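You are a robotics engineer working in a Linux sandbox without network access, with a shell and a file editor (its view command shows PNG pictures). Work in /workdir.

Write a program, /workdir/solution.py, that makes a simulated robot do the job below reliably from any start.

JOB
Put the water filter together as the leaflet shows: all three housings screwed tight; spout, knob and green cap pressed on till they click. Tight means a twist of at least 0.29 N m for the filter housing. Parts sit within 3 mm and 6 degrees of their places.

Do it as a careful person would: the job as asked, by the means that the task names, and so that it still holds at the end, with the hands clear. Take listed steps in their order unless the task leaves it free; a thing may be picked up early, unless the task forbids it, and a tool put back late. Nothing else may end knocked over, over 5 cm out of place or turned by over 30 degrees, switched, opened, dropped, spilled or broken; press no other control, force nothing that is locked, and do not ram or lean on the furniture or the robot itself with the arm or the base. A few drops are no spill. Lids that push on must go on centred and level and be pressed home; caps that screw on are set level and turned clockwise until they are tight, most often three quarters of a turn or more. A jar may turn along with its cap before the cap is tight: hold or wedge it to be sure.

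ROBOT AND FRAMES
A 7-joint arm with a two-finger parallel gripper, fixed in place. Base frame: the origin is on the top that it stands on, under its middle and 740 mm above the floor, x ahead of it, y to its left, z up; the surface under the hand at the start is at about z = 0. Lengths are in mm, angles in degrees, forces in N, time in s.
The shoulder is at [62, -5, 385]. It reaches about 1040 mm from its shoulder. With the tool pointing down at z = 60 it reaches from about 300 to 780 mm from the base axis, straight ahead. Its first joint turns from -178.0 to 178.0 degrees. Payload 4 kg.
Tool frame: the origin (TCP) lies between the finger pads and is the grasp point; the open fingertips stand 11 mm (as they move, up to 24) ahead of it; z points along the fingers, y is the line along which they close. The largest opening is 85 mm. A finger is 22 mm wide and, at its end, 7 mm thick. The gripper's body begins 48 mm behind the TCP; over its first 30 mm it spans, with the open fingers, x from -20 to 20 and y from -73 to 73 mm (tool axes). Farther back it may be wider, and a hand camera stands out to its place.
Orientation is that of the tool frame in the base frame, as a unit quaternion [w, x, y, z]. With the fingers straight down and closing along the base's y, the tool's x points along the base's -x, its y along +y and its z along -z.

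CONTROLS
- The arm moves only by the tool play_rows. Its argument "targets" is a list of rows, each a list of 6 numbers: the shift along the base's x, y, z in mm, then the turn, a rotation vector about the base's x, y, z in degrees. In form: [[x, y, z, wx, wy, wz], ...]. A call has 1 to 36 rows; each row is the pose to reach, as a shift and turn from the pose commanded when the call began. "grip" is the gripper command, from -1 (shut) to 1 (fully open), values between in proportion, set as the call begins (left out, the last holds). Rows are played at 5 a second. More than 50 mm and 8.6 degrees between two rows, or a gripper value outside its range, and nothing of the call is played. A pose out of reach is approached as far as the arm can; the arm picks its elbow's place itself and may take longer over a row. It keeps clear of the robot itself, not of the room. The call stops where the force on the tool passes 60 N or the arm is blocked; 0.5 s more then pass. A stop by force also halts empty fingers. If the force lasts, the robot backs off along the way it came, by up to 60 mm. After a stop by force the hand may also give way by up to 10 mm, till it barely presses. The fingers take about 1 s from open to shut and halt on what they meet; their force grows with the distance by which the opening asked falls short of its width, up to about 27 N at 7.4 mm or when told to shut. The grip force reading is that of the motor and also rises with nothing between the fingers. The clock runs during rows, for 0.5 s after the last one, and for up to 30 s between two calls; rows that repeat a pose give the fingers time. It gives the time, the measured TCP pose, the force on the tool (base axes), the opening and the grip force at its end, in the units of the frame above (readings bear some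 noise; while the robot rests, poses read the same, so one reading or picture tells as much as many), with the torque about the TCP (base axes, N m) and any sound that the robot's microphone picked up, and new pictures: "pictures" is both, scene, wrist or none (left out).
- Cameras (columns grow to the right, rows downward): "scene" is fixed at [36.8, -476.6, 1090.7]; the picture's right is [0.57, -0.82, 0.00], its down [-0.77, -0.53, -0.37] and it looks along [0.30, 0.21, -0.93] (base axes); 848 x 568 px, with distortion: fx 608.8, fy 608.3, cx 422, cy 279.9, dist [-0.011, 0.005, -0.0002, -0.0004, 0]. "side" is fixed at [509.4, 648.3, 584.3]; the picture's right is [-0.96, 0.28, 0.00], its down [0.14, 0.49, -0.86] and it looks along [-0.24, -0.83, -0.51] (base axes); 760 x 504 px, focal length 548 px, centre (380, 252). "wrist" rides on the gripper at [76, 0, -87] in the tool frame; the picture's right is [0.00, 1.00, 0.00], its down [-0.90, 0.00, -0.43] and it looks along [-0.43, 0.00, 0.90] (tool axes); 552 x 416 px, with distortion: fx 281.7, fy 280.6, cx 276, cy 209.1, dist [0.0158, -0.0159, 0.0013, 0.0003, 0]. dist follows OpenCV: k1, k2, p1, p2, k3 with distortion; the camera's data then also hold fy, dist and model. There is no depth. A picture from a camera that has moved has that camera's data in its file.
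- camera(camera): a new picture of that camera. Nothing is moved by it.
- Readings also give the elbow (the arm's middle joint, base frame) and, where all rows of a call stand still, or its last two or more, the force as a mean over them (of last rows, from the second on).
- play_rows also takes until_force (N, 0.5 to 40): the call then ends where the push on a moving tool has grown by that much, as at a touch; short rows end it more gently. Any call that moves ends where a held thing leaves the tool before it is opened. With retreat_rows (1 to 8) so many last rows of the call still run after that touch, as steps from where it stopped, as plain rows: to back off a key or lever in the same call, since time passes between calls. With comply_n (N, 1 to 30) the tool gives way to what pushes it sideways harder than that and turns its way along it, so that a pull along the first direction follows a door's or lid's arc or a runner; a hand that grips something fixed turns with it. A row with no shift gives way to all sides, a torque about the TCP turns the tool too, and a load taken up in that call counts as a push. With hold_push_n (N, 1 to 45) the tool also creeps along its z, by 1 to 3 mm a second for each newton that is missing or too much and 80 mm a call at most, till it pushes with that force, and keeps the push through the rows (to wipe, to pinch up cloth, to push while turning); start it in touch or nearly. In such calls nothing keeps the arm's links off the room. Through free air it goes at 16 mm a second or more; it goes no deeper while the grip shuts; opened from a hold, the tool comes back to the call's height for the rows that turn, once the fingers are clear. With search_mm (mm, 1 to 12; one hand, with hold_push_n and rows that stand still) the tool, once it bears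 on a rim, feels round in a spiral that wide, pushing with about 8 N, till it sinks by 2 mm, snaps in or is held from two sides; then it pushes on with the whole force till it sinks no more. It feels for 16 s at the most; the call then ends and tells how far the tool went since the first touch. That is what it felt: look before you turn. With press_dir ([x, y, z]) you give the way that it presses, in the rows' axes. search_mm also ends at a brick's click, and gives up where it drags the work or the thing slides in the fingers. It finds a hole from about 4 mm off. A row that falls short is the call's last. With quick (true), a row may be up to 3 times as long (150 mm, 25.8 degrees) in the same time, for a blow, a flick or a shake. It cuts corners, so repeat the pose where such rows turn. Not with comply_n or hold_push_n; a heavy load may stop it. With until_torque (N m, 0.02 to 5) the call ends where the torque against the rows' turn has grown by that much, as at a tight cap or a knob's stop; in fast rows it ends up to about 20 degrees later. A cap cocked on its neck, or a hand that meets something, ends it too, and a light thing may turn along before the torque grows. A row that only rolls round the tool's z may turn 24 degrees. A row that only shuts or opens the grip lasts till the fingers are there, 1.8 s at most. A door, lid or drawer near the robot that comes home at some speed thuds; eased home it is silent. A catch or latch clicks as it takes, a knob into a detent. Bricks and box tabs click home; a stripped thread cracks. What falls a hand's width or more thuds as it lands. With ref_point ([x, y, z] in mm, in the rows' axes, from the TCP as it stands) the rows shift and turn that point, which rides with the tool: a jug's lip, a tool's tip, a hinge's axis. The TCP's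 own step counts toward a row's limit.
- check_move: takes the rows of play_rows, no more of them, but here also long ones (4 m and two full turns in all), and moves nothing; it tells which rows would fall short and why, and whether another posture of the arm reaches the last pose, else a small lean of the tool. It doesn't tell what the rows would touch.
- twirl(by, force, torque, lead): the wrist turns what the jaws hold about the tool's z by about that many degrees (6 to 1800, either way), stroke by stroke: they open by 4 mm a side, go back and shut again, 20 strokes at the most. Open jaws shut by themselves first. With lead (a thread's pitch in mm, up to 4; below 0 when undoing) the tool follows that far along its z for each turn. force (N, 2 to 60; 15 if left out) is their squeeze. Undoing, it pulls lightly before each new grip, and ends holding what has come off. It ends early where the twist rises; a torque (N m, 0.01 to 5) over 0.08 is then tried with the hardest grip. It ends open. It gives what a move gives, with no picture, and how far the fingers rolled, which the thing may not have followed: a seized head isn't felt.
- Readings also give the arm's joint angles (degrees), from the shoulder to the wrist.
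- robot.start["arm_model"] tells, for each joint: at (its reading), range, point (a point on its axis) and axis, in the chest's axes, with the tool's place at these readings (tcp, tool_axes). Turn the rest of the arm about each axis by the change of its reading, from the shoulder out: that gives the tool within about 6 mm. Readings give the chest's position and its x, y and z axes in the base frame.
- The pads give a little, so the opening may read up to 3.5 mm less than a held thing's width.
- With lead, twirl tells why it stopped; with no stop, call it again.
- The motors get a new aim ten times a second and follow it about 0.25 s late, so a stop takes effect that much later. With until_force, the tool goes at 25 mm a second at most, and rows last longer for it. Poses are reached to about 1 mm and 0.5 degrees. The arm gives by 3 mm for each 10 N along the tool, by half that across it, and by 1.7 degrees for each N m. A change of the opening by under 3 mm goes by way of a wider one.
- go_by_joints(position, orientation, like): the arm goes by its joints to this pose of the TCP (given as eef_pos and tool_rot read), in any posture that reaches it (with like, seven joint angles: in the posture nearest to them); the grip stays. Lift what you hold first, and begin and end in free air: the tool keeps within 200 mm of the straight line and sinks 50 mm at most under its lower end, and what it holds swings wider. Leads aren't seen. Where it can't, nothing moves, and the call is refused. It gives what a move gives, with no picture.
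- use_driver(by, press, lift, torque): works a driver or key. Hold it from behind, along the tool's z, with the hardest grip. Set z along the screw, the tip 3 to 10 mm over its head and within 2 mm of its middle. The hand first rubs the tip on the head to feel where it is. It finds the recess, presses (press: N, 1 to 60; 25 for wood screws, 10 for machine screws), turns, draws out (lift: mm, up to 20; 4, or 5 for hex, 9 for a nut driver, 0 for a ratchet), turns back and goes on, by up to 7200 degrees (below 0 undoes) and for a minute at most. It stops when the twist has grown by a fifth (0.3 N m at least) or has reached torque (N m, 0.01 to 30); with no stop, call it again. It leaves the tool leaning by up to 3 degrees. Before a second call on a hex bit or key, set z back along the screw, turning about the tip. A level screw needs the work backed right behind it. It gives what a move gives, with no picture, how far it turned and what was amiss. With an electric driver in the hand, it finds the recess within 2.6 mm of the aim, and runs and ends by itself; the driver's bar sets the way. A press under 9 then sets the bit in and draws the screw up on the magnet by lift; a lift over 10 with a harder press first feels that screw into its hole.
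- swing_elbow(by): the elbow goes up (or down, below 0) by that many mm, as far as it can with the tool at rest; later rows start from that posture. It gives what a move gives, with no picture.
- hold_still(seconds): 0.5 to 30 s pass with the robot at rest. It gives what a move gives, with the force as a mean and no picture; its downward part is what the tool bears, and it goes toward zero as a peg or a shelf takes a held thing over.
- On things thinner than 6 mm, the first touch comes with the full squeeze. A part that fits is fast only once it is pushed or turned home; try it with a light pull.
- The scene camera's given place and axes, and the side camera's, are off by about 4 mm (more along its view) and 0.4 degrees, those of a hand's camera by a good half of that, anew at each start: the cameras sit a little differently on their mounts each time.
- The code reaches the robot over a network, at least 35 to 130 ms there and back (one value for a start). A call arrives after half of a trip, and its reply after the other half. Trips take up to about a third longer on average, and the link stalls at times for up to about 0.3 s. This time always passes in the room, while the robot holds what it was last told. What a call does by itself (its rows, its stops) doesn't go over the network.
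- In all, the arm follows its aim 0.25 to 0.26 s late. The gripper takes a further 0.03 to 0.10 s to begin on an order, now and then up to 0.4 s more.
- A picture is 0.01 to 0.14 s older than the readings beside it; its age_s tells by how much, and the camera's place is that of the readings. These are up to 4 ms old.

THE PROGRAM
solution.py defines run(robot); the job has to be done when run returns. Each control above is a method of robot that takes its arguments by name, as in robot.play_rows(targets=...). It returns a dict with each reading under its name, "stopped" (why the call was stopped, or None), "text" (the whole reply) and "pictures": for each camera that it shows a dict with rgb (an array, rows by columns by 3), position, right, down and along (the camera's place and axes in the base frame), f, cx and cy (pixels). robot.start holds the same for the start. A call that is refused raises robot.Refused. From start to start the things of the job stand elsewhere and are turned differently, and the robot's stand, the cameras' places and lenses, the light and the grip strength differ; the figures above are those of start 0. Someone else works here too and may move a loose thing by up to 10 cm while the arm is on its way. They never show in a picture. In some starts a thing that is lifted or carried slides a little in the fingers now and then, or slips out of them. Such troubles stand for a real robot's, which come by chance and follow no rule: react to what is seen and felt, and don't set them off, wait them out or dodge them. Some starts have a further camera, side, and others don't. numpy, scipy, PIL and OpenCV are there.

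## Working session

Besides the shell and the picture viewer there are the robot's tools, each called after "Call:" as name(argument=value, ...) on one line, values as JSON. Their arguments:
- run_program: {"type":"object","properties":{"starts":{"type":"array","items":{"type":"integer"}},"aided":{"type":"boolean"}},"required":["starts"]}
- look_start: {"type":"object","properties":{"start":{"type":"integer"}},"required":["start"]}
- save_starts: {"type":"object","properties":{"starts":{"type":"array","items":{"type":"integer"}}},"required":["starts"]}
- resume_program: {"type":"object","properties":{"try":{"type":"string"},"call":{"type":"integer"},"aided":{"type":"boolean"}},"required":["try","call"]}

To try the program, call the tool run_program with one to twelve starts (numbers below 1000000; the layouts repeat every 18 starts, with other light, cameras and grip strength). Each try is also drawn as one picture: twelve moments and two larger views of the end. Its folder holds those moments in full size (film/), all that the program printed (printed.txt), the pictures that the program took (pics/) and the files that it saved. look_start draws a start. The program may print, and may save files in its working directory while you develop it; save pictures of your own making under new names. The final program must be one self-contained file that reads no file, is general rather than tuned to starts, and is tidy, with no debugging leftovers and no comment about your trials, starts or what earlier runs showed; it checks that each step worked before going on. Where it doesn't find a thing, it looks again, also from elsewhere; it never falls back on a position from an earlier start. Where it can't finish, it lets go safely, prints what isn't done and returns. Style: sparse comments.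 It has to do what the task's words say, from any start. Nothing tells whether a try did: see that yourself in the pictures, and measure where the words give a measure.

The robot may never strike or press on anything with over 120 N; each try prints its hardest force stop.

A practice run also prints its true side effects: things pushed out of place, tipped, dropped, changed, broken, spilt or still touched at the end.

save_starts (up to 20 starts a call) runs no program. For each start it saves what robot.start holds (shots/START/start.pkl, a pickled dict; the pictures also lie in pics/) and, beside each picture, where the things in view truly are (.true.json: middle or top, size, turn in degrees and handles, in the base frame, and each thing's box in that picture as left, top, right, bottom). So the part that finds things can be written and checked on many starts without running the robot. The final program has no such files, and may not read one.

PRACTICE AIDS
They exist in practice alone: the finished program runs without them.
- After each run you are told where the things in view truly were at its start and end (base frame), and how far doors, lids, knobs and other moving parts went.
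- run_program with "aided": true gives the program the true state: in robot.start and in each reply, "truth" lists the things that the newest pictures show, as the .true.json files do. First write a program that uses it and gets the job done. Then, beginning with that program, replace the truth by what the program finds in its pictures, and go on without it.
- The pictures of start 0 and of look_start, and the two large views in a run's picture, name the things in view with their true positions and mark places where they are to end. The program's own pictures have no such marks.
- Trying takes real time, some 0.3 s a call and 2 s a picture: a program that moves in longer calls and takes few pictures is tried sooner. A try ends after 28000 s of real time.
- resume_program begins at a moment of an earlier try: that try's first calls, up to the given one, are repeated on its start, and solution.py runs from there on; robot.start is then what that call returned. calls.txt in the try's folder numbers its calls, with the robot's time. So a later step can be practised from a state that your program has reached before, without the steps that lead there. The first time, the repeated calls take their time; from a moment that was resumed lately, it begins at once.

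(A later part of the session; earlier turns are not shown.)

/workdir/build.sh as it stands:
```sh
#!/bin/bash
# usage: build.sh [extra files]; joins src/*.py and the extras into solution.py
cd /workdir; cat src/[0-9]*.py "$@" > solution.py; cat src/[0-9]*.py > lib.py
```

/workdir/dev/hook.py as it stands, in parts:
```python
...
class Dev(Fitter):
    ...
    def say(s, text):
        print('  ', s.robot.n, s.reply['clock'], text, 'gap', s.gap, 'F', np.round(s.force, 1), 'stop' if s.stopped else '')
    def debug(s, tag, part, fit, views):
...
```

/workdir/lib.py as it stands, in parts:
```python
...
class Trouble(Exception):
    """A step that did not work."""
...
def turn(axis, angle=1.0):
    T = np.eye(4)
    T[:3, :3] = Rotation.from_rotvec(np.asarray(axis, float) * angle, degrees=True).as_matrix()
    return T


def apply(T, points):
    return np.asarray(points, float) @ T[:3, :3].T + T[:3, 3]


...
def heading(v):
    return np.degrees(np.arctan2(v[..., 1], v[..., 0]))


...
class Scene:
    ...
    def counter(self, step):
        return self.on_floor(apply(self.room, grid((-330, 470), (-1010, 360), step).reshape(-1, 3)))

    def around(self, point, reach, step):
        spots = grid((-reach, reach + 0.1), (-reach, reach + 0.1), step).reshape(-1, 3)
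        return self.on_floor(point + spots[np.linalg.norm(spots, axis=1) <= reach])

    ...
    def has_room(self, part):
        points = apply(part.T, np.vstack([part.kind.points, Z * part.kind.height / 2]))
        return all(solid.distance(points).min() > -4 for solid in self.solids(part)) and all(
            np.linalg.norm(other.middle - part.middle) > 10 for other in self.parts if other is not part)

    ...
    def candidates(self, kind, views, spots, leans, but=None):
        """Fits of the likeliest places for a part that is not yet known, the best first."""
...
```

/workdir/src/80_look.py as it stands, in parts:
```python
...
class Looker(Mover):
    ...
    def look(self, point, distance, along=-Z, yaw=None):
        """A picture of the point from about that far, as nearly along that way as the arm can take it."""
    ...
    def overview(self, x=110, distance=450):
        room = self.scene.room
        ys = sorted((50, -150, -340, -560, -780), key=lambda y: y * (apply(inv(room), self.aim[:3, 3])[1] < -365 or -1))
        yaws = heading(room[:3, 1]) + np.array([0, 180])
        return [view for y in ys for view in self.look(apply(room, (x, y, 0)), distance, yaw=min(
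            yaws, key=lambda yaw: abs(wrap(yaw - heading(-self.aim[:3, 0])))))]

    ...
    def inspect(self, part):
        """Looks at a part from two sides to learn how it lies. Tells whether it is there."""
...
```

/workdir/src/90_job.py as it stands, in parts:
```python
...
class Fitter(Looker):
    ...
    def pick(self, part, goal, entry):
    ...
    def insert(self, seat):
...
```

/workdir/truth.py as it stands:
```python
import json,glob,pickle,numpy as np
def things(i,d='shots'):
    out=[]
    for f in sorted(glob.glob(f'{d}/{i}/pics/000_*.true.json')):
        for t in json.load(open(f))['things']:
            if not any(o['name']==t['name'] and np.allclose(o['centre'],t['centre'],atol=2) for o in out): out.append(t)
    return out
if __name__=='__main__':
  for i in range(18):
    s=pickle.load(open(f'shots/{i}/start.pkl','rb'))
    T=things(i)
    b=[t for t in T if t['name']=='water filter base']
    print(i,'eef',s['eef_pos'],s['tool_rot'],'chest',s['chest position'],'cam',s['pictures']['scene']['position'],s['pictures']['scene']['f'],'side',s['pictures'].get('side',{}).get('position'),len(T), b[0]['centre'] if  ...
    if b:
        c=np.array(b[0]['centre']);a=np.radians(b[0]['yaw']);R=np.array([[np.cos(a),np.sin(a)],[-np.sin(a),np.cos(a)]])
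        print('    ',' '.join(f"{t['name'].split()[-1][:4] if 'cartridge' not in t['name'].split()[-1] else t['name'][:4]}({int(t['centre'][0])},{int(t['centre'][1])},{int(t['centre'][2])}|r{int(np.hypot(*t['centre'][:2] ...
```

```bash
cd /workdir && cat src/70_scene.py src/80_look.py
```

```text
# ---------------------------------------------------------------- finding things

class Part:
    def __init__(self, kind, T):
        self.kind, self.T, self.seat = kind, T, None

    @property
    def middle(self):
        return apply(self.T, Z * self.kind.height / 2)

    def solids(self):
        return [block.at(self.T) for block in self.kind.blocks]


def grid(xs, ys, step, z=0.0):
    x, y = np.meshgrid(np.arange(*xs, step), np.arange(*ys, step))
    return np.stack([x, y, np.full(x.shape, float(z))], -1)


def row_of_three(view, plane, channel, radius, others, spacing, solids=()):
    """The middle of the best row of three circles that stand out from the other radii, its y along the row."""
    step = np.linalg.norm(plane[0, 1] - plane[0, 0])
    rgb = view.sample(view.project(plane))
    image = contrast(rgb, channel) / (rgb.mean(-1) + 15)
    distance = np.linalg.norm(grid((-40, 40.1), (-40, 40.1), step), axis=-1)
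    bands = [np.float32(np.abs(distance - r) < 2) for r in (radius, *others)]
    means = [cv2.filter2D(image, -1, band / band.sum()) for band in bands]
    response = (means[0] - np.max(means[1:], 0)) * view.sees(plane, solids)
    near = cv2.dilate(response, np.ones((3, 3)))
    rows, columns = np.nonzero((response == cv2.dilate(response, np.ones((15, 15)))) & (response > 0.03))
    if not len(rows):
        return 0.0, HERE
    ways = np.round(circle(spacing / step, 0, 360)[:180]).astype(int)
    score = np.min([near[np.clip(rows[:, None] + s * ways[:, 1], 0, len(near) - 1),
                         np.clip(columns[:, None] + s * ways[:, 0], 0, near.shape[1] - 1)] for s in (-1, 0, 1)], 0)
    k = score.max(1).argmax()
    way = ways[score[k] >= score[k].max() - 0.01]
    way = (way * np.sign(way @ way[0])[:, None]).mean(0)
    along = way[0] * (plane[0, 1] - plane[0, 0]) + way[1] * (plane[1, 0] - plane[0, 0])
    return score[k].max(), shift(*plane[rows[k], columns[k], :2]) @ turn(Z, heading(along) - 90)


def resting(kind, leans):
    """The ways a part can lie, with its mark over the origin and its lowest point at height 0."""
    poses = []
    for lean in leans:
        for yaw in [0] if lean % 180 == 0 and kind is not SPOUT else range(0, 360, 15):
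            T = turn(Z, yaw) @ turn(X, lean)
            poses.append(shift(*-apply(T, kind.mark)[:2], -apply(T, kind.points)[:, 2].min()) @ T)
    return poses


def sweep(views, shape, poses, spots, solids, count, size=30):
    """The best few places among the poses, shifted to each of the spots."""
    cells = {}
    for spot in spots:
        cells.setdefault((spot[0] // size, spot[1] // size, spot[2]), []).append(spot)
    found = []
    for cell in map(np.array, cells.values()):
        middle = cell.mean(0)
        for T in poses:
            near = [view for view in views if view.sees(apply(shift(*middle) @ T, shape.pieces[0].cloud[::7])).any()]
            scores = likeness(near, shape, shift(*middle) @ T, cell - middle, solids)
            found.append((scores.max(), shift(*cell[scores.argmax()]) @ T))
    return sorted(found, key=lambda entry: -entry[0])[:count]


class Scene:
    """What is known of the counter."""

    def __init__(self, room):
        self.room, self.trays, self.base, self.parts = room, [], None, []

    def floors(self):
        return [TRAY_FLOOR.at(T) for T in self.trays] + [furniture(self.room)['counter']]

    def fixtures(self):
        solids = [solid for name, solid in furniture(self.room).items() if name != 'counter']
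        solids += [rim.at(T) for T in self.trays for rim in TRAY_RIMS]
        solids += [rail.at(T) for T in self.trays[:1] for rail in RAILS]
        return solids + ([] if self.base is None else [block.at(self.base) for block in BASE_BLOCKS])

    def solids(self, but=None):
        return self.fixtures() + [solid for part in self.parts if part is not but for solid in part.solids()]

    def screens(self, but=None):
        """What may hide a part."""
        return ROBOT_BODY + self.fixtures() + [solid for part in self.parts if part is not but
                                               and part.kind is not RING for solid in part.solids()]

    def on_floor(self, spots):
        spots = spots * [1, 1, 0]
        for floor in self.floors()[:-1] + ([] if self.base is None else [BASE_BLOCKS[0].at(self.base)]):
            spots[floor.distance(spots + Z) < 0, 2] = 2 * floor.half[2]
        return spots

    def counter(self, step):
        return self.on_floor(apply(self.room, grid((-330, 470), (-1010, 360), step).reshape(-1, 3)))

    def around(self, point, reach, step):
        spots = grid((-reach, reach + 0.1), (-reach, reach + 0.1), step).reshape(-1, 3)
        return self.on_floor(point + spots[np.linalg.norm(spots, axis=1) <= reach])

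    def stand(self):
        """Where the spout is kept, on a peg in the second tray."""
        flip = 180 * (self.trays[1][:3, 0] @ self.room[:3, 0] < 0)
        return self.trays[1] @ turn(Z, flip) @ shift(-20.3, 46.8, 3) @ turn(Z, -90) @ turn(Y, 1.5)

    def has_room(self, part):
        points = apply(part.T, np.vstack([part.kind.points, Z * part.kind.height / 2]))
        return all(solid.distance(points).min() > -4 for solid in self.solids(part)) and all(
            np.linalg.norm(other.middle - part.middle) > 10 for other in self.parts if other is not part)

    def place_room(self, views):
        fit = Fit(views, TRAY, self.room @ inv(RACK), (10, 10, 0, 0, 0, 4), ROBOT_BODY, reaches=(12, 8, 4, 2))
        if fit.score > 0.5:
            self.room, self.trays[:1] = fit.T @ RACK, [fit.T]
        return fit.score > 0.5

    def find_box(self, views, shape, xs, ys, yaws):
        """The best fit of a tray or the base, with its middle within these bounds of the room."""
        spots = apply(self.room, grid(xs, ys, 6).reshape(-1, 3))
        poses = [turn(Z, heading(self.room[:3, 0]) + yaw) for yaw in yaws]
        fits = [Fit(views, shape, T @ turn(Z, yaw), (6, 6, 0, 0, 0, 3), self.screens())
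                for _, T in sweep(views, Shape(shape.pieces[:1], depth=5), poses, spots, self.screens(), 3, 100) for yaw in (0, 180)]
        return max(fits, key=lambda fit: fit.score)

    def candidates(self, kind, views, spots, leans, but=None):
        """Fits of the likeliest places for a part that is not yet known, the best first."""
        screens, found = self.screens(but), []
        for lean in leans:
            poses = resting(kind, [lean])
            marks = spots + apply(poses[0], kind.mark)
            good = np.ones(len(spots), bool)
            if kind.colour:
                seen = np.array([view.sees(marks) for view in views])
                shown = np.array([kind.colour(*view.tints(view.sample(view.project(marks)))) > 0.5 for view in views])
                good = (seen & shown).any(0)
                seen = np.array([view.sees(marks[good], screens) for view in views])
                good[good] = (seen & shown[:, good]).sum(0) > 0.55 * seen.sum(0)
            for solid in self.solids(but) + ROBOT_BODY:
                near = good & (solid.distance(marks) < kind.radius + kind.height)
                if len(poses) == 1:
                    good[near] = solid.distance(spots[near, None] + apply(poses[0], kind.points)).min(1) > -4
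                good[near] &= solid.distance(marks[near]) > 0
            found += sweep(views, kind, poses, spots[good], screens, 8)
        fits = []
        for like, T in sorted(found, key=lambda entry: -entry[0])[:12]:
            axes = shift(*apply(T, Z * kind.height / 2))
            upright = abs(T[2, 2]) > 0.99
            fit = Fit(views, kind, T, (3, 3, 0) if upright else (3, 3, 1.5, 5, 5, 10), screens, axes, (4, 2.5, 2))
            fit.like = likeness(views, kind, fit.T, np.zeros((1, 3)), screens)[0]
            fit.worth = fit.score * fit.like
            fits.append(fit)
        return sorted(fits, key=lambda fit: -fit.worth)


# ---------------------------------------------------------------- looking

CAMERA = shift(75.6, 0, -87.2) @ turn(Y, -25.48) @ turn(Z, 90)
SIGHT = unit(np.array([-0.26, 0, 0.966]))
WANTED = {HOUSING: 3, MINERAL: 1, CARBON: 1, STOPPER: 3, CAP: 1, SEDIMENT: 1, KNOB: 1}


class Looker(Mover):
    """Takes the pictures from which the scene is known."""

    def __init__(self, robot):
        super().__init__(robot)
        self.scene = None
        self.mount = HERE
        self.offsets = []
        self.load = np.zeros((0, 5))

    def picture(self):
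        picture = self.robot.camera(camera='wrist')['pictures']['wrist']
        self.pose = camera_pose(picture) @ inv(CAMERA)
        self.offsets.append(self.reply['eef_pos'] - self.pose[:3, 3])
        self.bias = np.median(self.offsets, 0)
        view = View(picture, hand_solids(self.pose, self.gap))
        view.T = view.T @ self.mount
        return view

    def go(self, goal, posture, but=None):
        spheres = np.vstack([hand_spheres(self.gap), self.load])
        self.travel(goal, posture, spheres, self.scene.solids(but) + self.scene.floors())

    def look(self, point, distance, along=-Z, yaw=None):
        """A picture of the point from about that far, as nearly along that way as the arm can take it."""
        turns = np.array([turn(Z, a) @ turn(X, side) @ pointing(0, tilt) for a in range(-180, 180, 15)
                          for tilt in (-30, -15, 0, 15, 30, 45) for side in (0, 20, -20, 35, -35)])
        cost = np.degrees(np.arccos(np.clip(turns[:, :3, :3] @ SIGHT @ unit(along), -1, 1)))
        if yaw is not None:
            cost += np.abs(wrap(heading(-turns[:, :3, 0]) - yaw)) / 3
        solids, spheres = self.scene.solids() + self.scene.floors(), hand_spheres(self.gap)
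        screens = [solid for solid in self.scene.screens() if solid.distance(point) > 12]
        for farther in (1, 1.3, 1.7):
            poses = shift(*point) @ turns @ shift(*-(CAMERA[:3, 3] + SIGHT * distance * farther))
            postures, spare = self.arm.solve(poses)
            good = spare > 0
            good[good] = np.minimum(room_to_spare(spheres, poses[good], solids + ROBOT_BODY),
                                    self.arm.room(postures[good], solids)) > 15
            order = (cost + 0.1 * np.abs(postures - self.joints).max(1)).argsort()
            for k in order[good[order]][:60]:
                eye = apply(poses[k], CAMERA[:3, 3])
                if not any(solid.hides(point + circle(12, 0, 6), eye).any() for solid in screens):
                    with contextlib.suppress(NoWay):
                        self.go(poses[k], postures[k])
                        return [self.picture()]
        return []

    def find_room(self):
        """Finds the rack of rings, which tells where the trays, the walls and the leaflet are."""
        views = [View(picture) for name, picture in self.robot.start['pictures'].items() if name != 'wrist']
        plane, foot = grid((-500, 900), (-900, 900), 2, 14), self.arm.foot * [1, 1, 0]
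        for azimuth in (heading(self.aim[:3, 3] - foot), 20, 55, -20, 85):
            T = shift(*foot) @ turn(Z, azimuth) @ shift(300, 0, 330) @ pointing(90)
            self.swing(T, self.arm.solve(T)[0][0])
            views += [self.picture(), View(self.robot.camera(camera='scene')['pictures']['scene'])]
            score, room = max((row_of_three(view, plane, RED, 27, (19, 35), 81, ROBOT_BODY) for view in views),
                              key=lambda row: row[0])
            if score > 0.15:
                self.scene = Scene(room if apply(inv(room), foot)[0] < 0 else room @ turn(Z, 180))
                return
            views = []
        raise Trouble('the rings were not found')

    def overview(self, x=110, distance=450):
        room = self.scene.room
        ys = sorted((50, -150, -340, -560, -780), key=lambda y: y * (apply(inv(room), self.aim[:3, 3])[1] < -365 or -1))
        yaws = heading(room[:3, 1]) + np.array([0, 180])
        return [view for y in ys for view in self.look(apply(room, (x, y, 0)), distance, yaw=min(
            yaws, key=lambda yaw: abs(wrap(yaw - heading(-self.aim[:3, 0])))))]

    def find_furnishings(self, views):
        scene = self.scene
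        if not scene.place_room(views):
            return False
        scene.base = None
        base = scene.find_box(views, BASE, (-20, 220), (-440, -240), range(0, 180, 4))
        tray = scene.find_box(views, TRAY, (20, 190), (-780, -580), range(-20, 21, 4))
        if base.score < 0.5 or tray.score < 0.4:
            return False
        scene.base, scene.trays[1:] = base.T, [tray.T]
        return True

    def calibrate(self, views):
        """Measures the base from several sides, and with it how the camera sits on the hand."""
        scene, first = self.scene, heading(-self.aim[:3, 0])
        for x, yaw in ((70, 0), (0, 180), (-70, 90), (0, -90)):
            views += self.look(apply(scene.base, (x, 0, DECK)), 270, yaw=first + yaw)
        fit = Fit(views, BASE, scene.base, (8, 8, 0, 0, 0, 4, 2, 2, 2.5, 0.3, 0.3, 0.3), ROBOT_BODY)
        if fit.score < 0.6:
            raise Trouble('the base could not be measured')
        scene.base, self.mount = fit.T, self.mount @ fit.mount
        for view in views:
            view.T = view.T @ fit.mount
        scene.place_room(views)
        scene.trays[1] = Fit(views, TRAY, scene.trays[1], (5, 5, 0, 0, 0, 2), scene.screens()).T

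    def survey(self):
        self.find_room()
        views = self.overview()
        if not self.find_furnishings(views):
            views += self.overview(30, 400)
            if not self.find_furnishings(views):
                raise Trouble('the base and the trays were not found')
        self.calibrate(views)
        scene = self.scene
        scene.parts = [Part(RING, scene.room @ shift(0, y, 12)) for y in (-81, 0, 81)]
        scene.parts.append(Part(SPOUT, scene.stand()))
        for x in (0, 230, None):
            self.gather(views, scene.counter(3.5), lambda kind: (0,))
            if x is None or not self.missing():
                return
            views = views + self.overview(x, 380)

    def missing(self):
        return [kind for kind, count in WANTED.items() if sum(part.kind is kind for part in self.scene.parts) < count]

    def gather(self, views, spots, leans):
        """Adds the missing parts that the views show at the spots."""
        for kind in self.missing():
            for fit in self.scene.candidates(kind, views, spots, leans(kind)):
                part = Part(kind, fit.T)
                if kind in self.missing() and fit.worth > kind.doubt and self.scene.has_room(part):
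                    self.scene.parts.append(part)

    def inspect(self, part):
        """Looks at a part from two sides to learn how it lies. Tells whether it is there."""
        kind, scene = part.kind, self.scene
        first = heading(part.T[:3, 0]) + 55 if kind is SPOUT else heading(self.aim[:3, 3] - part.middle)
        views = []
        for yaw in (first, first - 110):
            along = apply(turn(Z, yaw), (-0.7, 0, -1))
            views += self.look(part.middle, 175 + 0.5 * kind.height, along, yaw=heading(along))
        if kind is SPOUT:
            fit = Fit(views, kind, part.T, (3, 3, 1, 3, 3, 8), scene.screens(part), reaches=(10, 6, 3, 2))
            fit.worth = fit.score
        else:
            fits = scene.candidates(kind, views, scene.around(apply(part.T, kind.mark), 12, 2), kind.leans, part)
            if not fits:
                return False
            fit = fits[0]
        self.debug('inspect', part, fit, views)
        if fit.worth < kind.doubt:
            return False
        part.T = fit.T
        return True
```

```bash
cd /workdir && cat src/90_job.py dev/hook.py dev/util.py dev/data.py dev/offline.py
```

```text
# ---------------------------------------------------------------- the job

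class Seat:
    """Where a part's foot belongs on the base, from how far above that it is led in, and the push that seats it."""

    def __init__(self, kind, x, y, z, entry, push=0, clicks=False, sink=0):
        self.kind, self.place, self.entry = kind, shift(x, y, z), entry
        self.push, self.clicks, self.sink = push, clicks, sink


SEATS = [Seat(CAP, -65, -44, DECK, 9, 17, True), Seat(KNOB, 122, -36, DECK, 10, 17, True),
         *(Seat(RING, *neck, DECK + 6.5, 6, sink=6.5) for neck in NECKS),
         *(Seat(kind, *neck, DECK, 18, 10) for kind, neck in zip((SEDIMENT, CARBON, MINERAL), NECKS)),
         *(Seat(STOPPER, *neck, 125.3, 7, 12) for neck in NECKS),
         *(Seat(HOUSING, *neck, 52, 90, sink=8) for neck in NECKS),
         Seat(SPOUT, 126, 30, DECK, 18, 17, True)]
YAWS = np.arange(0, 360, 10)
NO_GOOD = 1e4


class Fitter(Looker):
    """Picks the parts up and fits them."""

    def __init__(self, robot):
        super().__init__(robot)
        self.held = None

    def ease(self, poses, width, opening, rise, but=None):
        """What it costs to work at each of the tool poses, coming from rise above them, and the postures there."""
        scene, arm = self.scene, self.arm
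        cost, postures = np.full(len(poses), NO_GOOD), np.zeros((len(poses), 7))
        tilt = np.degrees(np.arccos(np.clip(-poses[:, 2, 2], -1, 1)))
        good = (tilt < 56) & (np.abs(poses[:, 2, 1]) < 0.2)
        good[good] = room_to_spare(hand_spheres(width), poses[good], scene.floors()) > 0.3
        poses, solids = poses[good], scene.solids(but) + ROBOT_BODY
        if not len(poses):
            return cost, postures
        low, spare = arm.solve(poses)
        high, spare_high = arm.solve(shift(z=rise) @ poses, low)
        spare = np.minimum(spare, spare_high)
        room, free = (np.min([room_to_spare(hand_spheres(gap, care), shift(z=up) @ poses, solids)
                              for gap, up in states], 0)
                      for care, states in ((0.3, [(width, 0), (opening, 0), (opening, rise / 3)]),
                                           (1.0, [(opening, 4), (opening, rise)])))
        links = np.minimum(*(arm.room(q, scene.solids(but)) for q in (low, high)))
        free = np.minimum(free, links)
        cost[good] = (tilt[good] + 2 * np.maximum(15 - spare, 0) + 0.02 * np.abs(low - self.joints).max(1)
                      + 8 * np.maximum(2.5 - room, 0) + 8 * np.maximum(6 - free, 0) + 0.2 * np.maximum(25 - free, 0)
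                      + NO_GOOD * ((spare < 0) | (np.minimum(room, links) < 0.5)))
        postures[good] = low
        return cost, postures

    def plan_grasp(self, part, goal, entry):
        """The best hold on a part by which it can also be put at the goal: its cost, tool pose, posture and opening."""
        kind, best = part.kind, (NO_GOOD, None, None, None)
        upright = part.T[2, 2] > 0.99 and goal[2, 2] > 0.99
        pitches = np.arange(-45, 46, 7.5) if upright else np.arange(-180, 180, 7.5)
        yaws = np.array([0, 180]) if kind is SPOUT else YAWS
        turns = np.array([[pointing(yaw, pitch) for yaw in yaws] for pitch in pitches])
        for rank, (height, depth) in enumerate(kind.grips):
            if best[0] <= 20 * rank:
                break
            holds = (shift(z=height) @ turns @ shift(z=depth - fingertip(kind.width))).reshape(-1, 4, 4)
            there = self.ease(goal @ holds, kind.width, kind.width + 8, entry + 25, part)[0].reshape(turns.shape[:2])
            there = there.ravel() if kind is SPOUT else np.repeat(there.min(1), len(yaws))
            holds, there = holds[there < NO_GOOD / 2], there[there < NO_GOOD / 2]
            for extra, spread in ((0, 16), (25, 8))[:1 if best[0] < 25 + 20 * rank else 2]:
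                cost, postures = self.ease(part.T @ holds, kind.width, kind.width + spread, 60, part)
                cost += there + extra + 20 * rank
                if len(cost) and cost.min() < min(best[0], NO_GOOD / 2):
                    best = cost.min(), part.T @ holds[cost.argmin()], postures[cost.argmin()], kind.width + spread
        return best

    def above(self, T, posture, height):
        """Travels to that height above a working pose."""
        T = shift(z=height) @ T
        self.go(T, self.arm.solve(T, posture)[0][0], self.held)

    def pick(self, part, goal, entry):
        kind, scene = part.kind, self.scene
        _, T, posture, opening = self.plan_grasp(part, goal, entry)
        if T is None:
            raise Trouble(f'the {kind.name} is out of reach')
        hold = inv(part.T) @ T
        self.grip(opening)
        top = apply(part.T, kind.points)[:, 2].max()
        self.above(T, posture, top + 22 - apply(T, Z * fingertip(opening))[2])
        view = self.picture()
        fit = Fit([view], kind, part.T, (3, 3, 0), scene.screens(part), shift(*part.middle), (10, 6, 3, 2))
        self.debug('hover', part, fit, [view])
        if fit.score < 0.4:
            raise Lost(f'the {kind.name} is not where it was')
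        part.T = fit.T
        T = part.T @ hold
        self.line(shift(z=self.aim[2, 3] - T[2, 3]) @ T)
        if self.touch(shift(z=3) @ T, 6, 5):
            raise Lost(f'the fingers met something beside the {kind.name}')
        self.settle(T)
        self.grip(0)
        self.say('shut')
        if abs(self.gap - kind.width) > 4:
            self.grip(opening)
            raise Lost(f'the {kind.name} was missed')
        self.take(part, inv(hold))
        self.line(shift(z=45) @ self.aim, 15)

    def take(self, part, grip):
        self.held, self.hold = part, grip
        self.load = np.c_[apply(grip, part.kind.points), np.full((len(part.kind.points), 2), 3)]

    def release(self, rise):
        part = self.held
        part.T = self.pose @ self.hold
        self.grip(part.kind.width + 8)
        self.held, self.load = None, self.load[:0]
        self.line(shift(z=rise) @ self.aim, 20)

    def measure_hold(self):
        """Sees how the part sits in the fingers."""
        part, kind = self.held, self.held.kind
        if abs(self.gap - kind.width) > 4:
            raise Slipped(f'the {kind.name} slipped out')
        view = self.picture()
        axes = self.pose @ shift(z=fingertip(kind.width) - 8)
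        fit = Fit([view], kind, self.pose @ self.hold, (3, 0.5, 3, 1, 8, 0), axes=axes, reaches=(12, 7, 4, 2))
        self.debug('held', part, fit, [view])
        return view

    def carry(self, goal, height):
        """Brings the held part over the goal. Gives the tool pose that puts it there."""
        kind = self.held.kind
        yaws = [0] if kind is SPOUT else YAWS
        poses = np.array([goal @ turn(Z, yaw) @ inv(self.hold) for yaw in yaws])
        cost, postures = self.ease(poses, kind.width, kind.width + 8, height, self.held)
        if cost.min() > NO_GOOD / 2:
            raise Trouble(f'the {kind.name} is held awkwardly')
        self.above(poses[cost.argmin()], postures[cost.argmin()], height)
        return poses[cost.argmin()]

    def lower(self, T, force, beyond, step):
        """Lowers the tool until it pushes with that force. Gives its height over T."""
        self.touch(shift(z=T[2, 3] - beyond - self.aim[2, 3]) @ self.aim, force, step)
        self.say(f'lowered {force}: {np.round((self.pose - T)[:3, 3], 1)}')
        return self.pose[2, 3] - T[2, 3]

    def feel(self, T):
        self.play([self.aim] * 8, hold_push_n=8, search_mm=4, press_dir=[0, 0, -1])
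        self.aim = self.pose
        self.say(f'felt: {np.round((self.pose - T)[:3, 3], 1)}')
        return self.pose[2, 3] - T[2, 3]

    def insert(self, seat):
        part, kind = self.held, seat.kind
        goal = self.scene.base @ seat.place
        T = self.carry(goal, seat.entry + 20)
        view = self.measure_hold()
        self.debug('base', None, Fit([view], BASE, self.scene.base, (2, 2, 0, 0, 0, 1), self.scene.screens(part)[:3] + [s for p in self.scene.parts if p.seat for s in p.solids()] + [b.at(self.pose @ self.hold) for b in kind.blocks]), [view])
        self.sounds.clear()
        if kind is HOUSING:
            if self.touch(shift(z=10) @ T, 5, 5):
                raise Trouble('the housing met something')
            self.settle(shift(z=6) @ T)
            self.lower(T, 4, 5, 1)
            self.screw(T)
            self.release(45)
        elif kind is RING:
            self.settle(shift(z=seat.entry + 4) @ T)
            self.lower(T, 3, 0, 1.5)
            self.release(40)
        else:
            self.settle(shift(z=seat.entry + 4) @ T)
            if self.lower(T, 3, 1, 1.2) > 0.55 * seat.entry:
                self.feel(T)
            self.lower(T, seat.push, 7, 0.6)
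            self.release(60 if kind is SPOUT else 45)
        view = self.picture()
        fit = Fit([view], kind, goal @ shift(z=-seat.sink), (1, 1, 2, 0, 0, 5 * (kind is SPOUT)), self.scene.screens(part))
        self.debug('seated', part, fit, [view])
        part.T, part.seat = goal @ shift(z=-seat.sink), seat

    def screw(self, T):
        for _ in range(3):
            self.note(self.robot.twirl(by=720, force=25, torque=0.4, lead=3))
            self.aim = self.pose
            self.say(f'twirl: {np.round((self.pose - T)[:3, 3], 1)} {self.reply.get("fingers rolled")}')
            if self.stopped:
                break

    def fit(self, seat):
        goal = self.scene.base @ seat.place
        loose = [part for part in self.scene.parts if part.kind is seat.kind and not part.seat]
        part = min(loose, key=lambda part: self.plan_grasp(part, goal, seat.entry)[0]) if len(loose) > 1 else loose[0]
        if part.kind in (KNOB, STOPPER, SPOUT) and not self.inspect(part):
            raise Lost(f'the {part.kind.name} is not where it was')
        self.pick(part, goal, seat.entry)
        self.insert(seat)


import json, pickle, time, traceback
np.set_printoptions(suppress=True, linewidth=200)
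KEYS = {'vent cap': 'vent', 'ring': 'ring', 'knob': 'knob', 'stopper': 'stopper', 'housing': 'housing', 'spout': 'spout'}
class Spy:
    def __init__(s, robot): s.r = robot; s.truth = robot.start.get('truth'); s.n = 0; s.start = robot.start; s.Refused = robot.Refused
    def __getattr__(s, name):
        f = getattr(s.r, name)
        def call(**k):
            r = f(**k); s.n += 1
            if r.get('truth'): s.truth = r['truth']
            if r.get('heard') or (r['stopped'] and "row's line" not in r['stopped']): print('   ~', s.n, name, r['stopped'], r.get('heard', ''))
            return r
        return call
class Dev(Fitter):
    records = []
    def picture(s):
        v = super().picture(); v.n = s.robot.n; v.gap = s.gap; v.tool = s.pose; return v
    def say(s, text):
        print('  ', s.robot.n, s.reply['clock'], text, 'gap', s.gap, 'F', np.round(s.force, 1), 'stop' if s.stopped else '')
    def debug(s, tag, part, fit, views):
        name = part.kind.name if part else 'base'
        line = f'{tag} {name} {[v.n for v in views]} score {fit.score:.2f} seen {fit.seen:.1f} p {np.round(getattr(fit, "p", np.zeros(6))[:6], 1)} lean {angle_between(fit.T[:3, 2], Z):.0f}'
        if hasattr(fit, 'like'): line += f' like {fit.like:.2f}'
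        t = None
        if part and s.robot.truth:
            c = apply(fit.T, (27 * (part.kind is SPOUT), 0, part.kind.height / 2))
            ts = [t for t in s.robot.truth if KEYS.get(name, name.split()[0]) in t['name']]
            if ts:
                t = min(ts, key=lambda t: np.linalg.norm(t['centre'] - c)); line += f' err {np.round(c - t["centre"], 1)} true tilt {t["tilt"]}'
        print('  ', line)
        s.records.append(dict(tag=tag, name=name, T=fit.T, prior=s.pose @ s.hold if tag == 'held' else part.T if part else s.scene.base, truth=t, score=fit.score,
                              views=[(v.n, v.T, v.gap, v.tool) for v in views], scene=(s.scene.room, s.scene.trays, s.scene.base, [(p.kind.name, p.T, p is part) for p in s.scene.parts])))
        pickle.dump(s.records, open('records.pkl', 'wb'))
def run(robot):
    import sys
    so = sys.stdout; out = sys.stdout = open('log.txt', 'w', buffering=1); last = 'DONE'
    m = Dev(Spy(robot))
    try:
        m.survey()
        print('survey', m.reply['clock'], 'mount', np.round(m.mount[:3, 3], 1), np.round(rotvec(m.mount[:3, :3]), 2), 'bias', np.round(m.bias, 1), 'missing', [k.name for k in m.missing()])
        for seat in SEATS:
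            print(seat.kind.name.upper(), m.robot.n, m.reply['clock'])
            m.fit(seat)
        print('DONE', m.reply['clock'])
    except Exception as e:
        traceback.print_exc(file=out); last = 'FAIL ' + repr(e); print(last)
        robot.camera(camera='wrist'); robot.camera(camera='scene')
    out.close(); sys.stdout = so; print(last)
import sys; sys.path.insert(0,'/workdir')
from lib import *
import geo, glob, json
CAM = shift(76, 0, -87); CAM[:3, :3] = Rotation.from_matrix(np.transpose([[0,1,0],[-.9026,0,-.4305],[-.4305,0,.9026]])).as_matrix()
def V(f, gap=85, pose=None):
    v = View(geo.load(f[:-4] if f.endswith('.png') else f))
    if 'wrist' in f:
        v.tool = v.T @ inv(CAM) if pose is None else np.array(pose)
        v.hand = hand_solids(v.tool, gap)
    return v
def canvas(view, scale=2, gamma=.7):
    return cv2.resize((255*np.clip(view.rgb[:,:,::-1]/255,0,1)**gamma).astype(np.uint8),None,fx=scale,fy=scale,interpolation=cv2.INTER_CUBIC)
def draw(view, pts, col=(0,255,255), im=None, scale=2, r=12):
    if im is None: im=canvas(view, scale)
    for p in pts:
        if np.isfinite(p).all() and np.abs(p).max()<5000: cv2.circle(im,tuple(np.round(((p+.5)*scale-.5)*16).astype(int).tolist()),r,col,-1,cv2.LINE_AA,4)
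    return im
def overlay(view, shape, T, scale=2, im=None, solids=(), col=(0,255,255)):
    if im is None: im=canvas(view, scale)
    for k,P,n,c in shape.outlines(view,T,solids):
        draw(view,view.project(apply(T,P)),col,im,scale)
    return im
def crop(im, view, P, size, scale):
    c=((view.project(np.array(P,float))+.5)*scale).astype(int); im=cv2.copyMakeBorder(im,size,size,size,size,0); c=np.clip(c,0,np.array(im.shape[1::-1])-2*size)+size
    return im[c[1]-size//2:c[1]+size//2,c[0]-size//2:c[0]+size//2].copy()
def label(im, text):
    cv2.putText(im,str(text),(4,15),0,.45,(0,0,0),3); cv2.putText(im,str(text),(4,15),0,.45,(0,255,255),1); return im
def tile(ims,cols,out='/workdir/pics/a.png'):
    h=max(i.shape[0] for i in ims);w=max(i.shape[1] for i in ims)
    ims=[cv2.copyMakeBorder(i,0,h-i.shape[0],0,w-i.shape[1],0) for i in ims]
    while len(ims)%cols: ims.append(ims[0]*0)
    cv2.imwrite(out,np.vstack([np.hstack(ims[i:i+cols]) for i in range(0,len(ims),cols)]))
from dev.util import *
from truth import things
import pickle, os
def runs(pat='runs/01[01]_start*'):
    out = []
    for d in sorted(glob.glob(pat), key=lambda d: int(d.split('start')[1])):
        s = int(d.split('start')[1]); T = things(s % 18)
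        log = json.load(open(d + '/log.json'))
        fs = [f for f in sorted(glob.glob(d + '/pics/*.png')) if not os.path.basename(f).startswith('000')]
        R = [t for t in T if t['name'] == 'sealing ring']
        F = shift(*np.mean([t['centre'][:2] for t in R], 0)) @ turn(Z, R[0]['yaw'] + 90)
        out.append(dict(dir=d, start=s, things=T, F=F, log=log, files=fs))
    return out
def key(t):
    return [k for k in ('vent', 'knob', 'stopper', 'sediment', 'carbon', 'mineral', 'housing', 'spout', 'ring', 'base') if k in t['name']][0]
def calibrated(pat='runs/01[01]_start*'):
    """runs with views (mount-corrected), base pose"""
    R = runs(pat)
    for r in R:
        t = [t for t in r['things'] if key(t) == 'base'][0]
        B0 = shift(*t['centre'][:2]) @ turn(Z, t['yaw']) @ shift(y=-9.5)
        r['views'] = [V(f, 85) for f in r['files']]
        for v, l in zip(r['views'], r['log']): v.tag = l['tag']
        f = Fit([v for v in r['views'] if v.tag != 'scene'], BASE, B0, (10, 10, 0, 0, 0, 5, 2, 2, 2, .3, .3, .3))
        r['B'], r['mount'], r['fit'] = f.T, f.mount, f
        for v in r['views']:
            if v.tag != 'scene': v.T = v.T @ f.mount
    return R
def tpose(t):
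    return shift(*t['centre'][:2], t['foot_top_z'][0]) @ turn(Z, t['yaw'])
np.set_printoptions(suppress=True, linewidth=200)
KINDS = dict(housing=HOUSING, mineral=MINERAL, carbon=CARBON, stopper=STOPPER, vent=CAP, ring=RING, spout=SPOUT, sediment=SEDIMENT, knob=KNOB)
def dd(A, B):
    D = inv(A) @ B; return np.round([*D[:2, 3], heading(D[:3, 0])], 1)
from dev.data import *
import sys, time
class Fake:
    def __init__(s, i): s.start = pickle.load(open(f'shots/{i}/start.pkl', 'rb'))
def world(i):
    m = Fitter(Fake(i)); T = things(i)
    R = [t for t in T if t['name'] == 'sealing ring']
    F = shift(*np.mean([t['centre'][:2] for t in R], 0)) @ turn(Z, R[0]['yaw'] + 90)
    sc = m.scene = Scene(F); sc.trays = [F @ inv(RACK)]
    for t in T:
        k = key(t)
        if k == 'base': sc.base = tpose(t) @ shift(y=-9.5)
        elif k == 'spout':
            S = shift(*t['centre'][:2]) @ turn(Z, t['yaw']) @ shift(-28)
            sc.trays.append(S @ turn(Z, 90) @ shift(20.3, -46.8)); sc.parts.append(Part(SPOUT, sc.stand()))
        elif t['tilt'] > 20:
            P = resting(KINDS[k], [41])[(i * 5) % 24]; sc.parts.append(Part(KINDS[k], shift(*t['centre'][:2]) @ P))
        else:
            P = tpose(t); P[2, 3] = 12 if k == 'ring' else sc.on_floor(P[None, :3, 3])[0, 2]; sc.parts.append(Part(KINDS[k], P))
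    return m
if __name__ == '__main__':
  for i in map(int, sys.argv[1:]):
    m = world(i); out = []; t0 = time.time()
    for seat in SEATS:
        goal = m.scene.base @ seat.place
        loose = [p for p in m.scene.parts if p.kind is seat.kind and not p.seat]
        if not loose: out.append('none'); continue
        plans = [m.plan_grasp(p, goal, seat.entry) for p in loose]; k = int(np.argmin([p[0] for p in plans])); c, T, q, o = plans[k]
        out.append('%s:%s' % (seat.kind.name[:3], 'XXXX' if T is None else '%d/%d' % (c, angle_between(T[:3, 2], -Z))))
        loose[k].T, loose[k].seat = goal @ shift(z=-seat.sink), seat
    print(i, ' '.join(out), round(time.time() - t0), flush=True)
```

View /workdir/start0/pics/000_scene.png

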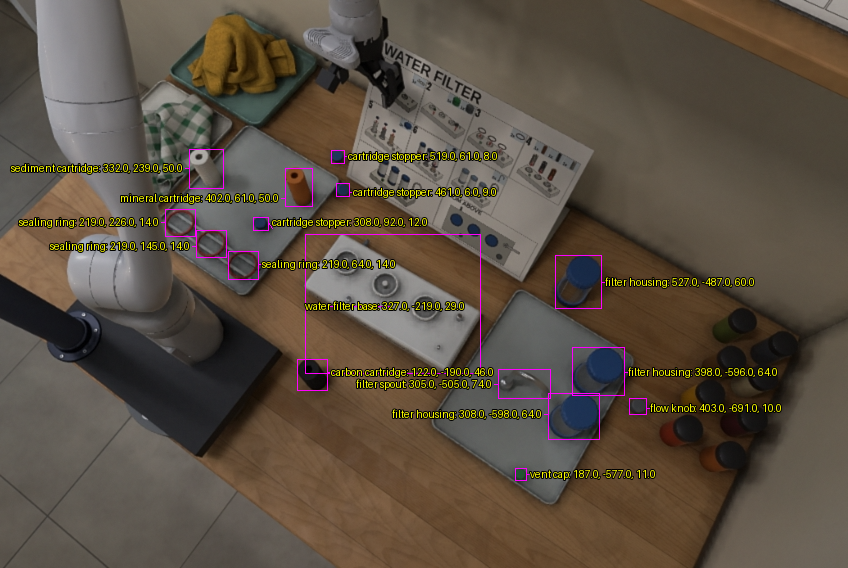

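```bash
cd /workdir && ls runs/013_start5 runs/013_start5/pics && cat runs/013_start5/calls.txt | cut -c1-170 && cat truth.py | head -40
```

```text
runs/013_start5:
calls.txt
film
film.png
log.txt
pics
printed.txt
records.pkl
solution.py

runs/013_start5/pics:
000_scene.json
000_scene.png
000_side.json
000_side.png
000_wrist.json
000_wrist.png
002_wrist.json
002_wrist.png
003_scene.json
003_scene.png
005_wrist.json
005_wrist.png
008_wrist.json
008_wrist.png
010_wrist.json
010_wrist.png
012_wrist.json
012_wrist.png
015_wrist.json
015_wrist.png
019_wrist.json
019_wrist.png
022_wrist.json
022_wrist.png
024_wrist.json
024_wrist.png
027_wrist.json
027_wrist.png
033_wrist.json
033_wrist.png
045_wrist.json
045_wrist.png
053_wrist.json
053_wrist.png
058_wrist.json
058_wrist.png
061_wrist.json
061_wrist.png
064_wrist.json
064_wrist.png
065_wrist.json
065_wrist.png
066_scene.json
066_scene.png
1 3.2 s go_by_joints
2 3.3 s camera
3 3.4 s camera
4 7.7 s go_by_joints
5 7.8 s camera
6 10.6 s go_by_joints
7 10.6 s camera
8 13.4 s go_by_joints
9 13.4 s camera
10 15.3 s go_by_joints
11 15.4 s camera
12 18.0 s go_by_joints
13 18.1 s camera
14 26.0 s go_by_joints
15 28.7 s go_by_joints
16 28.7 s camera
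17 41.7 s go_by_joints
18 41.8 s camera
19 45.1 s go_by_joints
20 45.2 s camera
21 49.4 s go_by_joints
22 49.5 s camera
23 78.5 s play_rows
24 81.9 s go_by_joints
25 85.2 s go_by_joints
26 85.2 s camera
27 86.0 s play_rows
28 87.8 s play_rows
29 90.4 s play_rows
30 92.1 s play_rows
31 93.3 s play_rows
32 95.4 s go_by_joints
33 97.3 s go_by_joints
34 100.4 s go_by_joints
35 100.5 s camera
36 103.9 s play_rows
37 106.9 s play_rows
38 110.2 s play_rows
39 111.4 s play_rows
40 112.6 s play_rows
41 112.6 s camera
42 117.5 s go_by_joints
43 120.2 s go_by_joints
44 122.8 s go_by_joints
45 122.9 s camera
46 129.8 s go_by_joints
47 129.9 s camera
48 133.1 s play_rows
49 134.6 s go_by_joints
50 134.6 s camera
51 134.7 s camera
52 134.8 s camera
import json,glob,pickle,numpy as np
def things(i,d='shots'):
    out=[]
    for f in sorted(glob.glob(f'{d}/{i}/pics/000_*.true.json')):
        for t in json.load(open(f))['things']:
            if not any(o['name']==t['name'] and np.allclose(o['centre'],t['centre'],atol=2) for o in out): out.append(t)
    return out
if __name__=='__main__':
  for i in range(18):
    s=pickle.load(open(f'shots/{i}/start.pkl','rb'))
    T=things(i)
    b=[t for t in T if t['name']=='water filter base']
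    print(i,'eef',s['eef_pos'],s['tool_rot'],'chest',s['chest position'],'cam',s['pictures']['scene']['position'],s['pictures']['scene']['f'],'side',s['pictures'].get('side',{}).get('position'),len(T), b[0]['centre'] if b else None, b[0]['yaw'] if b else None)
    if b:
        c=np.array(b[0]['centre']);a=np.radians(b[0]['yaw']);R=np.array([[np.cos(a),np.sin(a)],[-np.sin(a),np.cos(a)]])
        print('    ',' '.join(f"{t['name'].split()[-1][:4] if 'cartridge' not in t['name'].split()[-1] else t['name'][:4]}({int(t['centre'][0])},{int(t['centre'][1])},{int(t['centre'][2])}|r{int(np.hypot(*t['centre'][:2]))}{'|T%d'%t['tilt'] if t['tilt']>0 else ''})" for t in sorted(T,key=lambda t:t['name'])))
```

```bash
cd /workdir && python3 - <<'E'
import re
s=open('src/80_look.py').read()
s+='''
    def find_again(self, part):
        """Looks for a part that has moved: near where it was, then all over the counter."""
        scene, kind = self.scene, part.kind
        last = part.middle * [1, 1, 0]
        scene.parts.remove(part)
        first = heading(self.aim[:3, 3] - last)
        views = [view for yaw in (first, first + 120) for along in [apply(turn(Z, yaw), (-0.3, 0, -1))]
                 for view in self.look(last, 320, along, yaw=heading(along))]
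        for spots in (scene.around(last, 150, 3), scene.counter(3.5)):
            for fit in scene.candidates(kind, views, spots, (0,))[:3]:
                part.T = fit.T
                self.debug('again', part, fit, views)
                if fit.worth > kind.doubt and scene.has_room(part):
                    scene.parts.append(part)
                    if self.inspect(part):
                        return
                    scene.parts.remove(part)
            views += self.overview()
        raise Trouble(f'the {kind.name} was not found')
'''
open('src/80_look.py','w').write(s)
s=open('src/90_job.py').read()
s=s.replace('''        self.pick(part, goal, seat.entry)
        self.insert(seat)
''','''        try:
            self.pick(part, goal, seat.entry)
        except Lost as e:
            self.say(str(e))
            self.find_again(part)
            self.pick(part, goal, seat.entry)
        self.insert(seat)
''')
open('src/90_job.py','w').write(s)
E
./build.sh dev/hook.py; python3 -m dev.offline 5
```

```text
5 ven:32/7 kno:29/0 rin:9/0 rin:18/0 rin:19/0 sed:21/0 car:9/0 min:10/0 sto:15/0 sto:21/0 sto:25/0 hou:1/0 hou:5/0 hou:8/0 spo:6/1 23
```

Call:
run_program(starts=[5], aided=true)

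```text
start 5: the program ran to its end; ended at 1028 s after 354 calls; force stops 0; side effects: none; picture: runs/014_start5/film.png
truly, at the start (base frame, mm): water filter base middle [360.0, 31.0, 29.0], turned -91.0 degrees; sealing ring middle [219.0, 476.0, 14.0], turned -90.0 degrees; sediment cartridge middle [234.0, 220.0, 46.0], turned 160.0 degrees; cartridge stopper middle [359.0, 400.0, 12.0], turned 12.0 degrees; sealing ring middle [219.0, 395.0, 14.0], turned -90.0 degrees; carbon cartridge middle [318.0, 332.0, 50.0], turned -157.0 degrees; cartridge stopper middle [518.0, 368.0, 8.0], turned 155.0 degrees; sealing ring middle [219.0, 314.0, 14.0], turned -90.0 degrees; mineral cartridge middle [443.0, 227.0, 46.0], turned 142.0 degrees; cartridge stopper middle [151.0, 453.0, 8.0], turned -51.0 degrees; filter housing middle [407.0, -216.0, 64.0], turned -4.0 degrees; filter housing middle [412.0, -336.0, 64.0], turned -75.0 degrees; filter housing middle [575.0, -232.0, 60.0], turned -163.0 degrees; filter spout middle [305.0, -255.0, 74.0], turned -90.0 degrees; flow knob middle [256.0, -474.0, 10.0], turned 119.0 degrees; vent cap middle [97.0, -307.0, 7.0], turned -155.0 degrees
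truly, at the end (base frame, mm): water filter base middle [359.0, 32.0, 29.0], turned -92.0 degrees; sealing ring middle [362.0, -32.0, 42.0], turned -130.0 degrees; sediment cartridge middle [367.0, 140.0, 86.0], turned 158.0 degrees; cartridge stopper middle [368.0, 140.0, 133.0], turned -49.0 degrees; sealing ring middle [365.0, 53.0, 42.0], turned -120.0 degrees; carbon cartridge middle [365.0, 54.0, 86.0], turned -169.0 degrees; cartridge stopper middle [364.0, 54.0, 133.0], turned 73.0 degrees; sealing ring middle [366.0, 140.0, 42.0], turned -90.0 degrees; mineral cartridge middle [362.0, -32.0, 86.0], turned 101.0 degrees; cartridge stopper middle [361.0, -33.0, 133.0], turned 147.0 degrees; filter housing middle [367.0, 139.0, 103.0], turned -12.0 degrees; filter housing middle [364.0, 54.0, 103.0], turned 9.0 degrees; filter housing middle [362.0, -32.0, 103.0], turned -118.0 degrees; filter spout middle [376.0, -122.0, 111.0], turned -91.0 degrees; flow knob middle [311.0, -89.0, 51.0], turned 116.0 degrees; grey draining tray middle [325.0, -275.0, 12.0], turned -90.0 degrees
DONE
```

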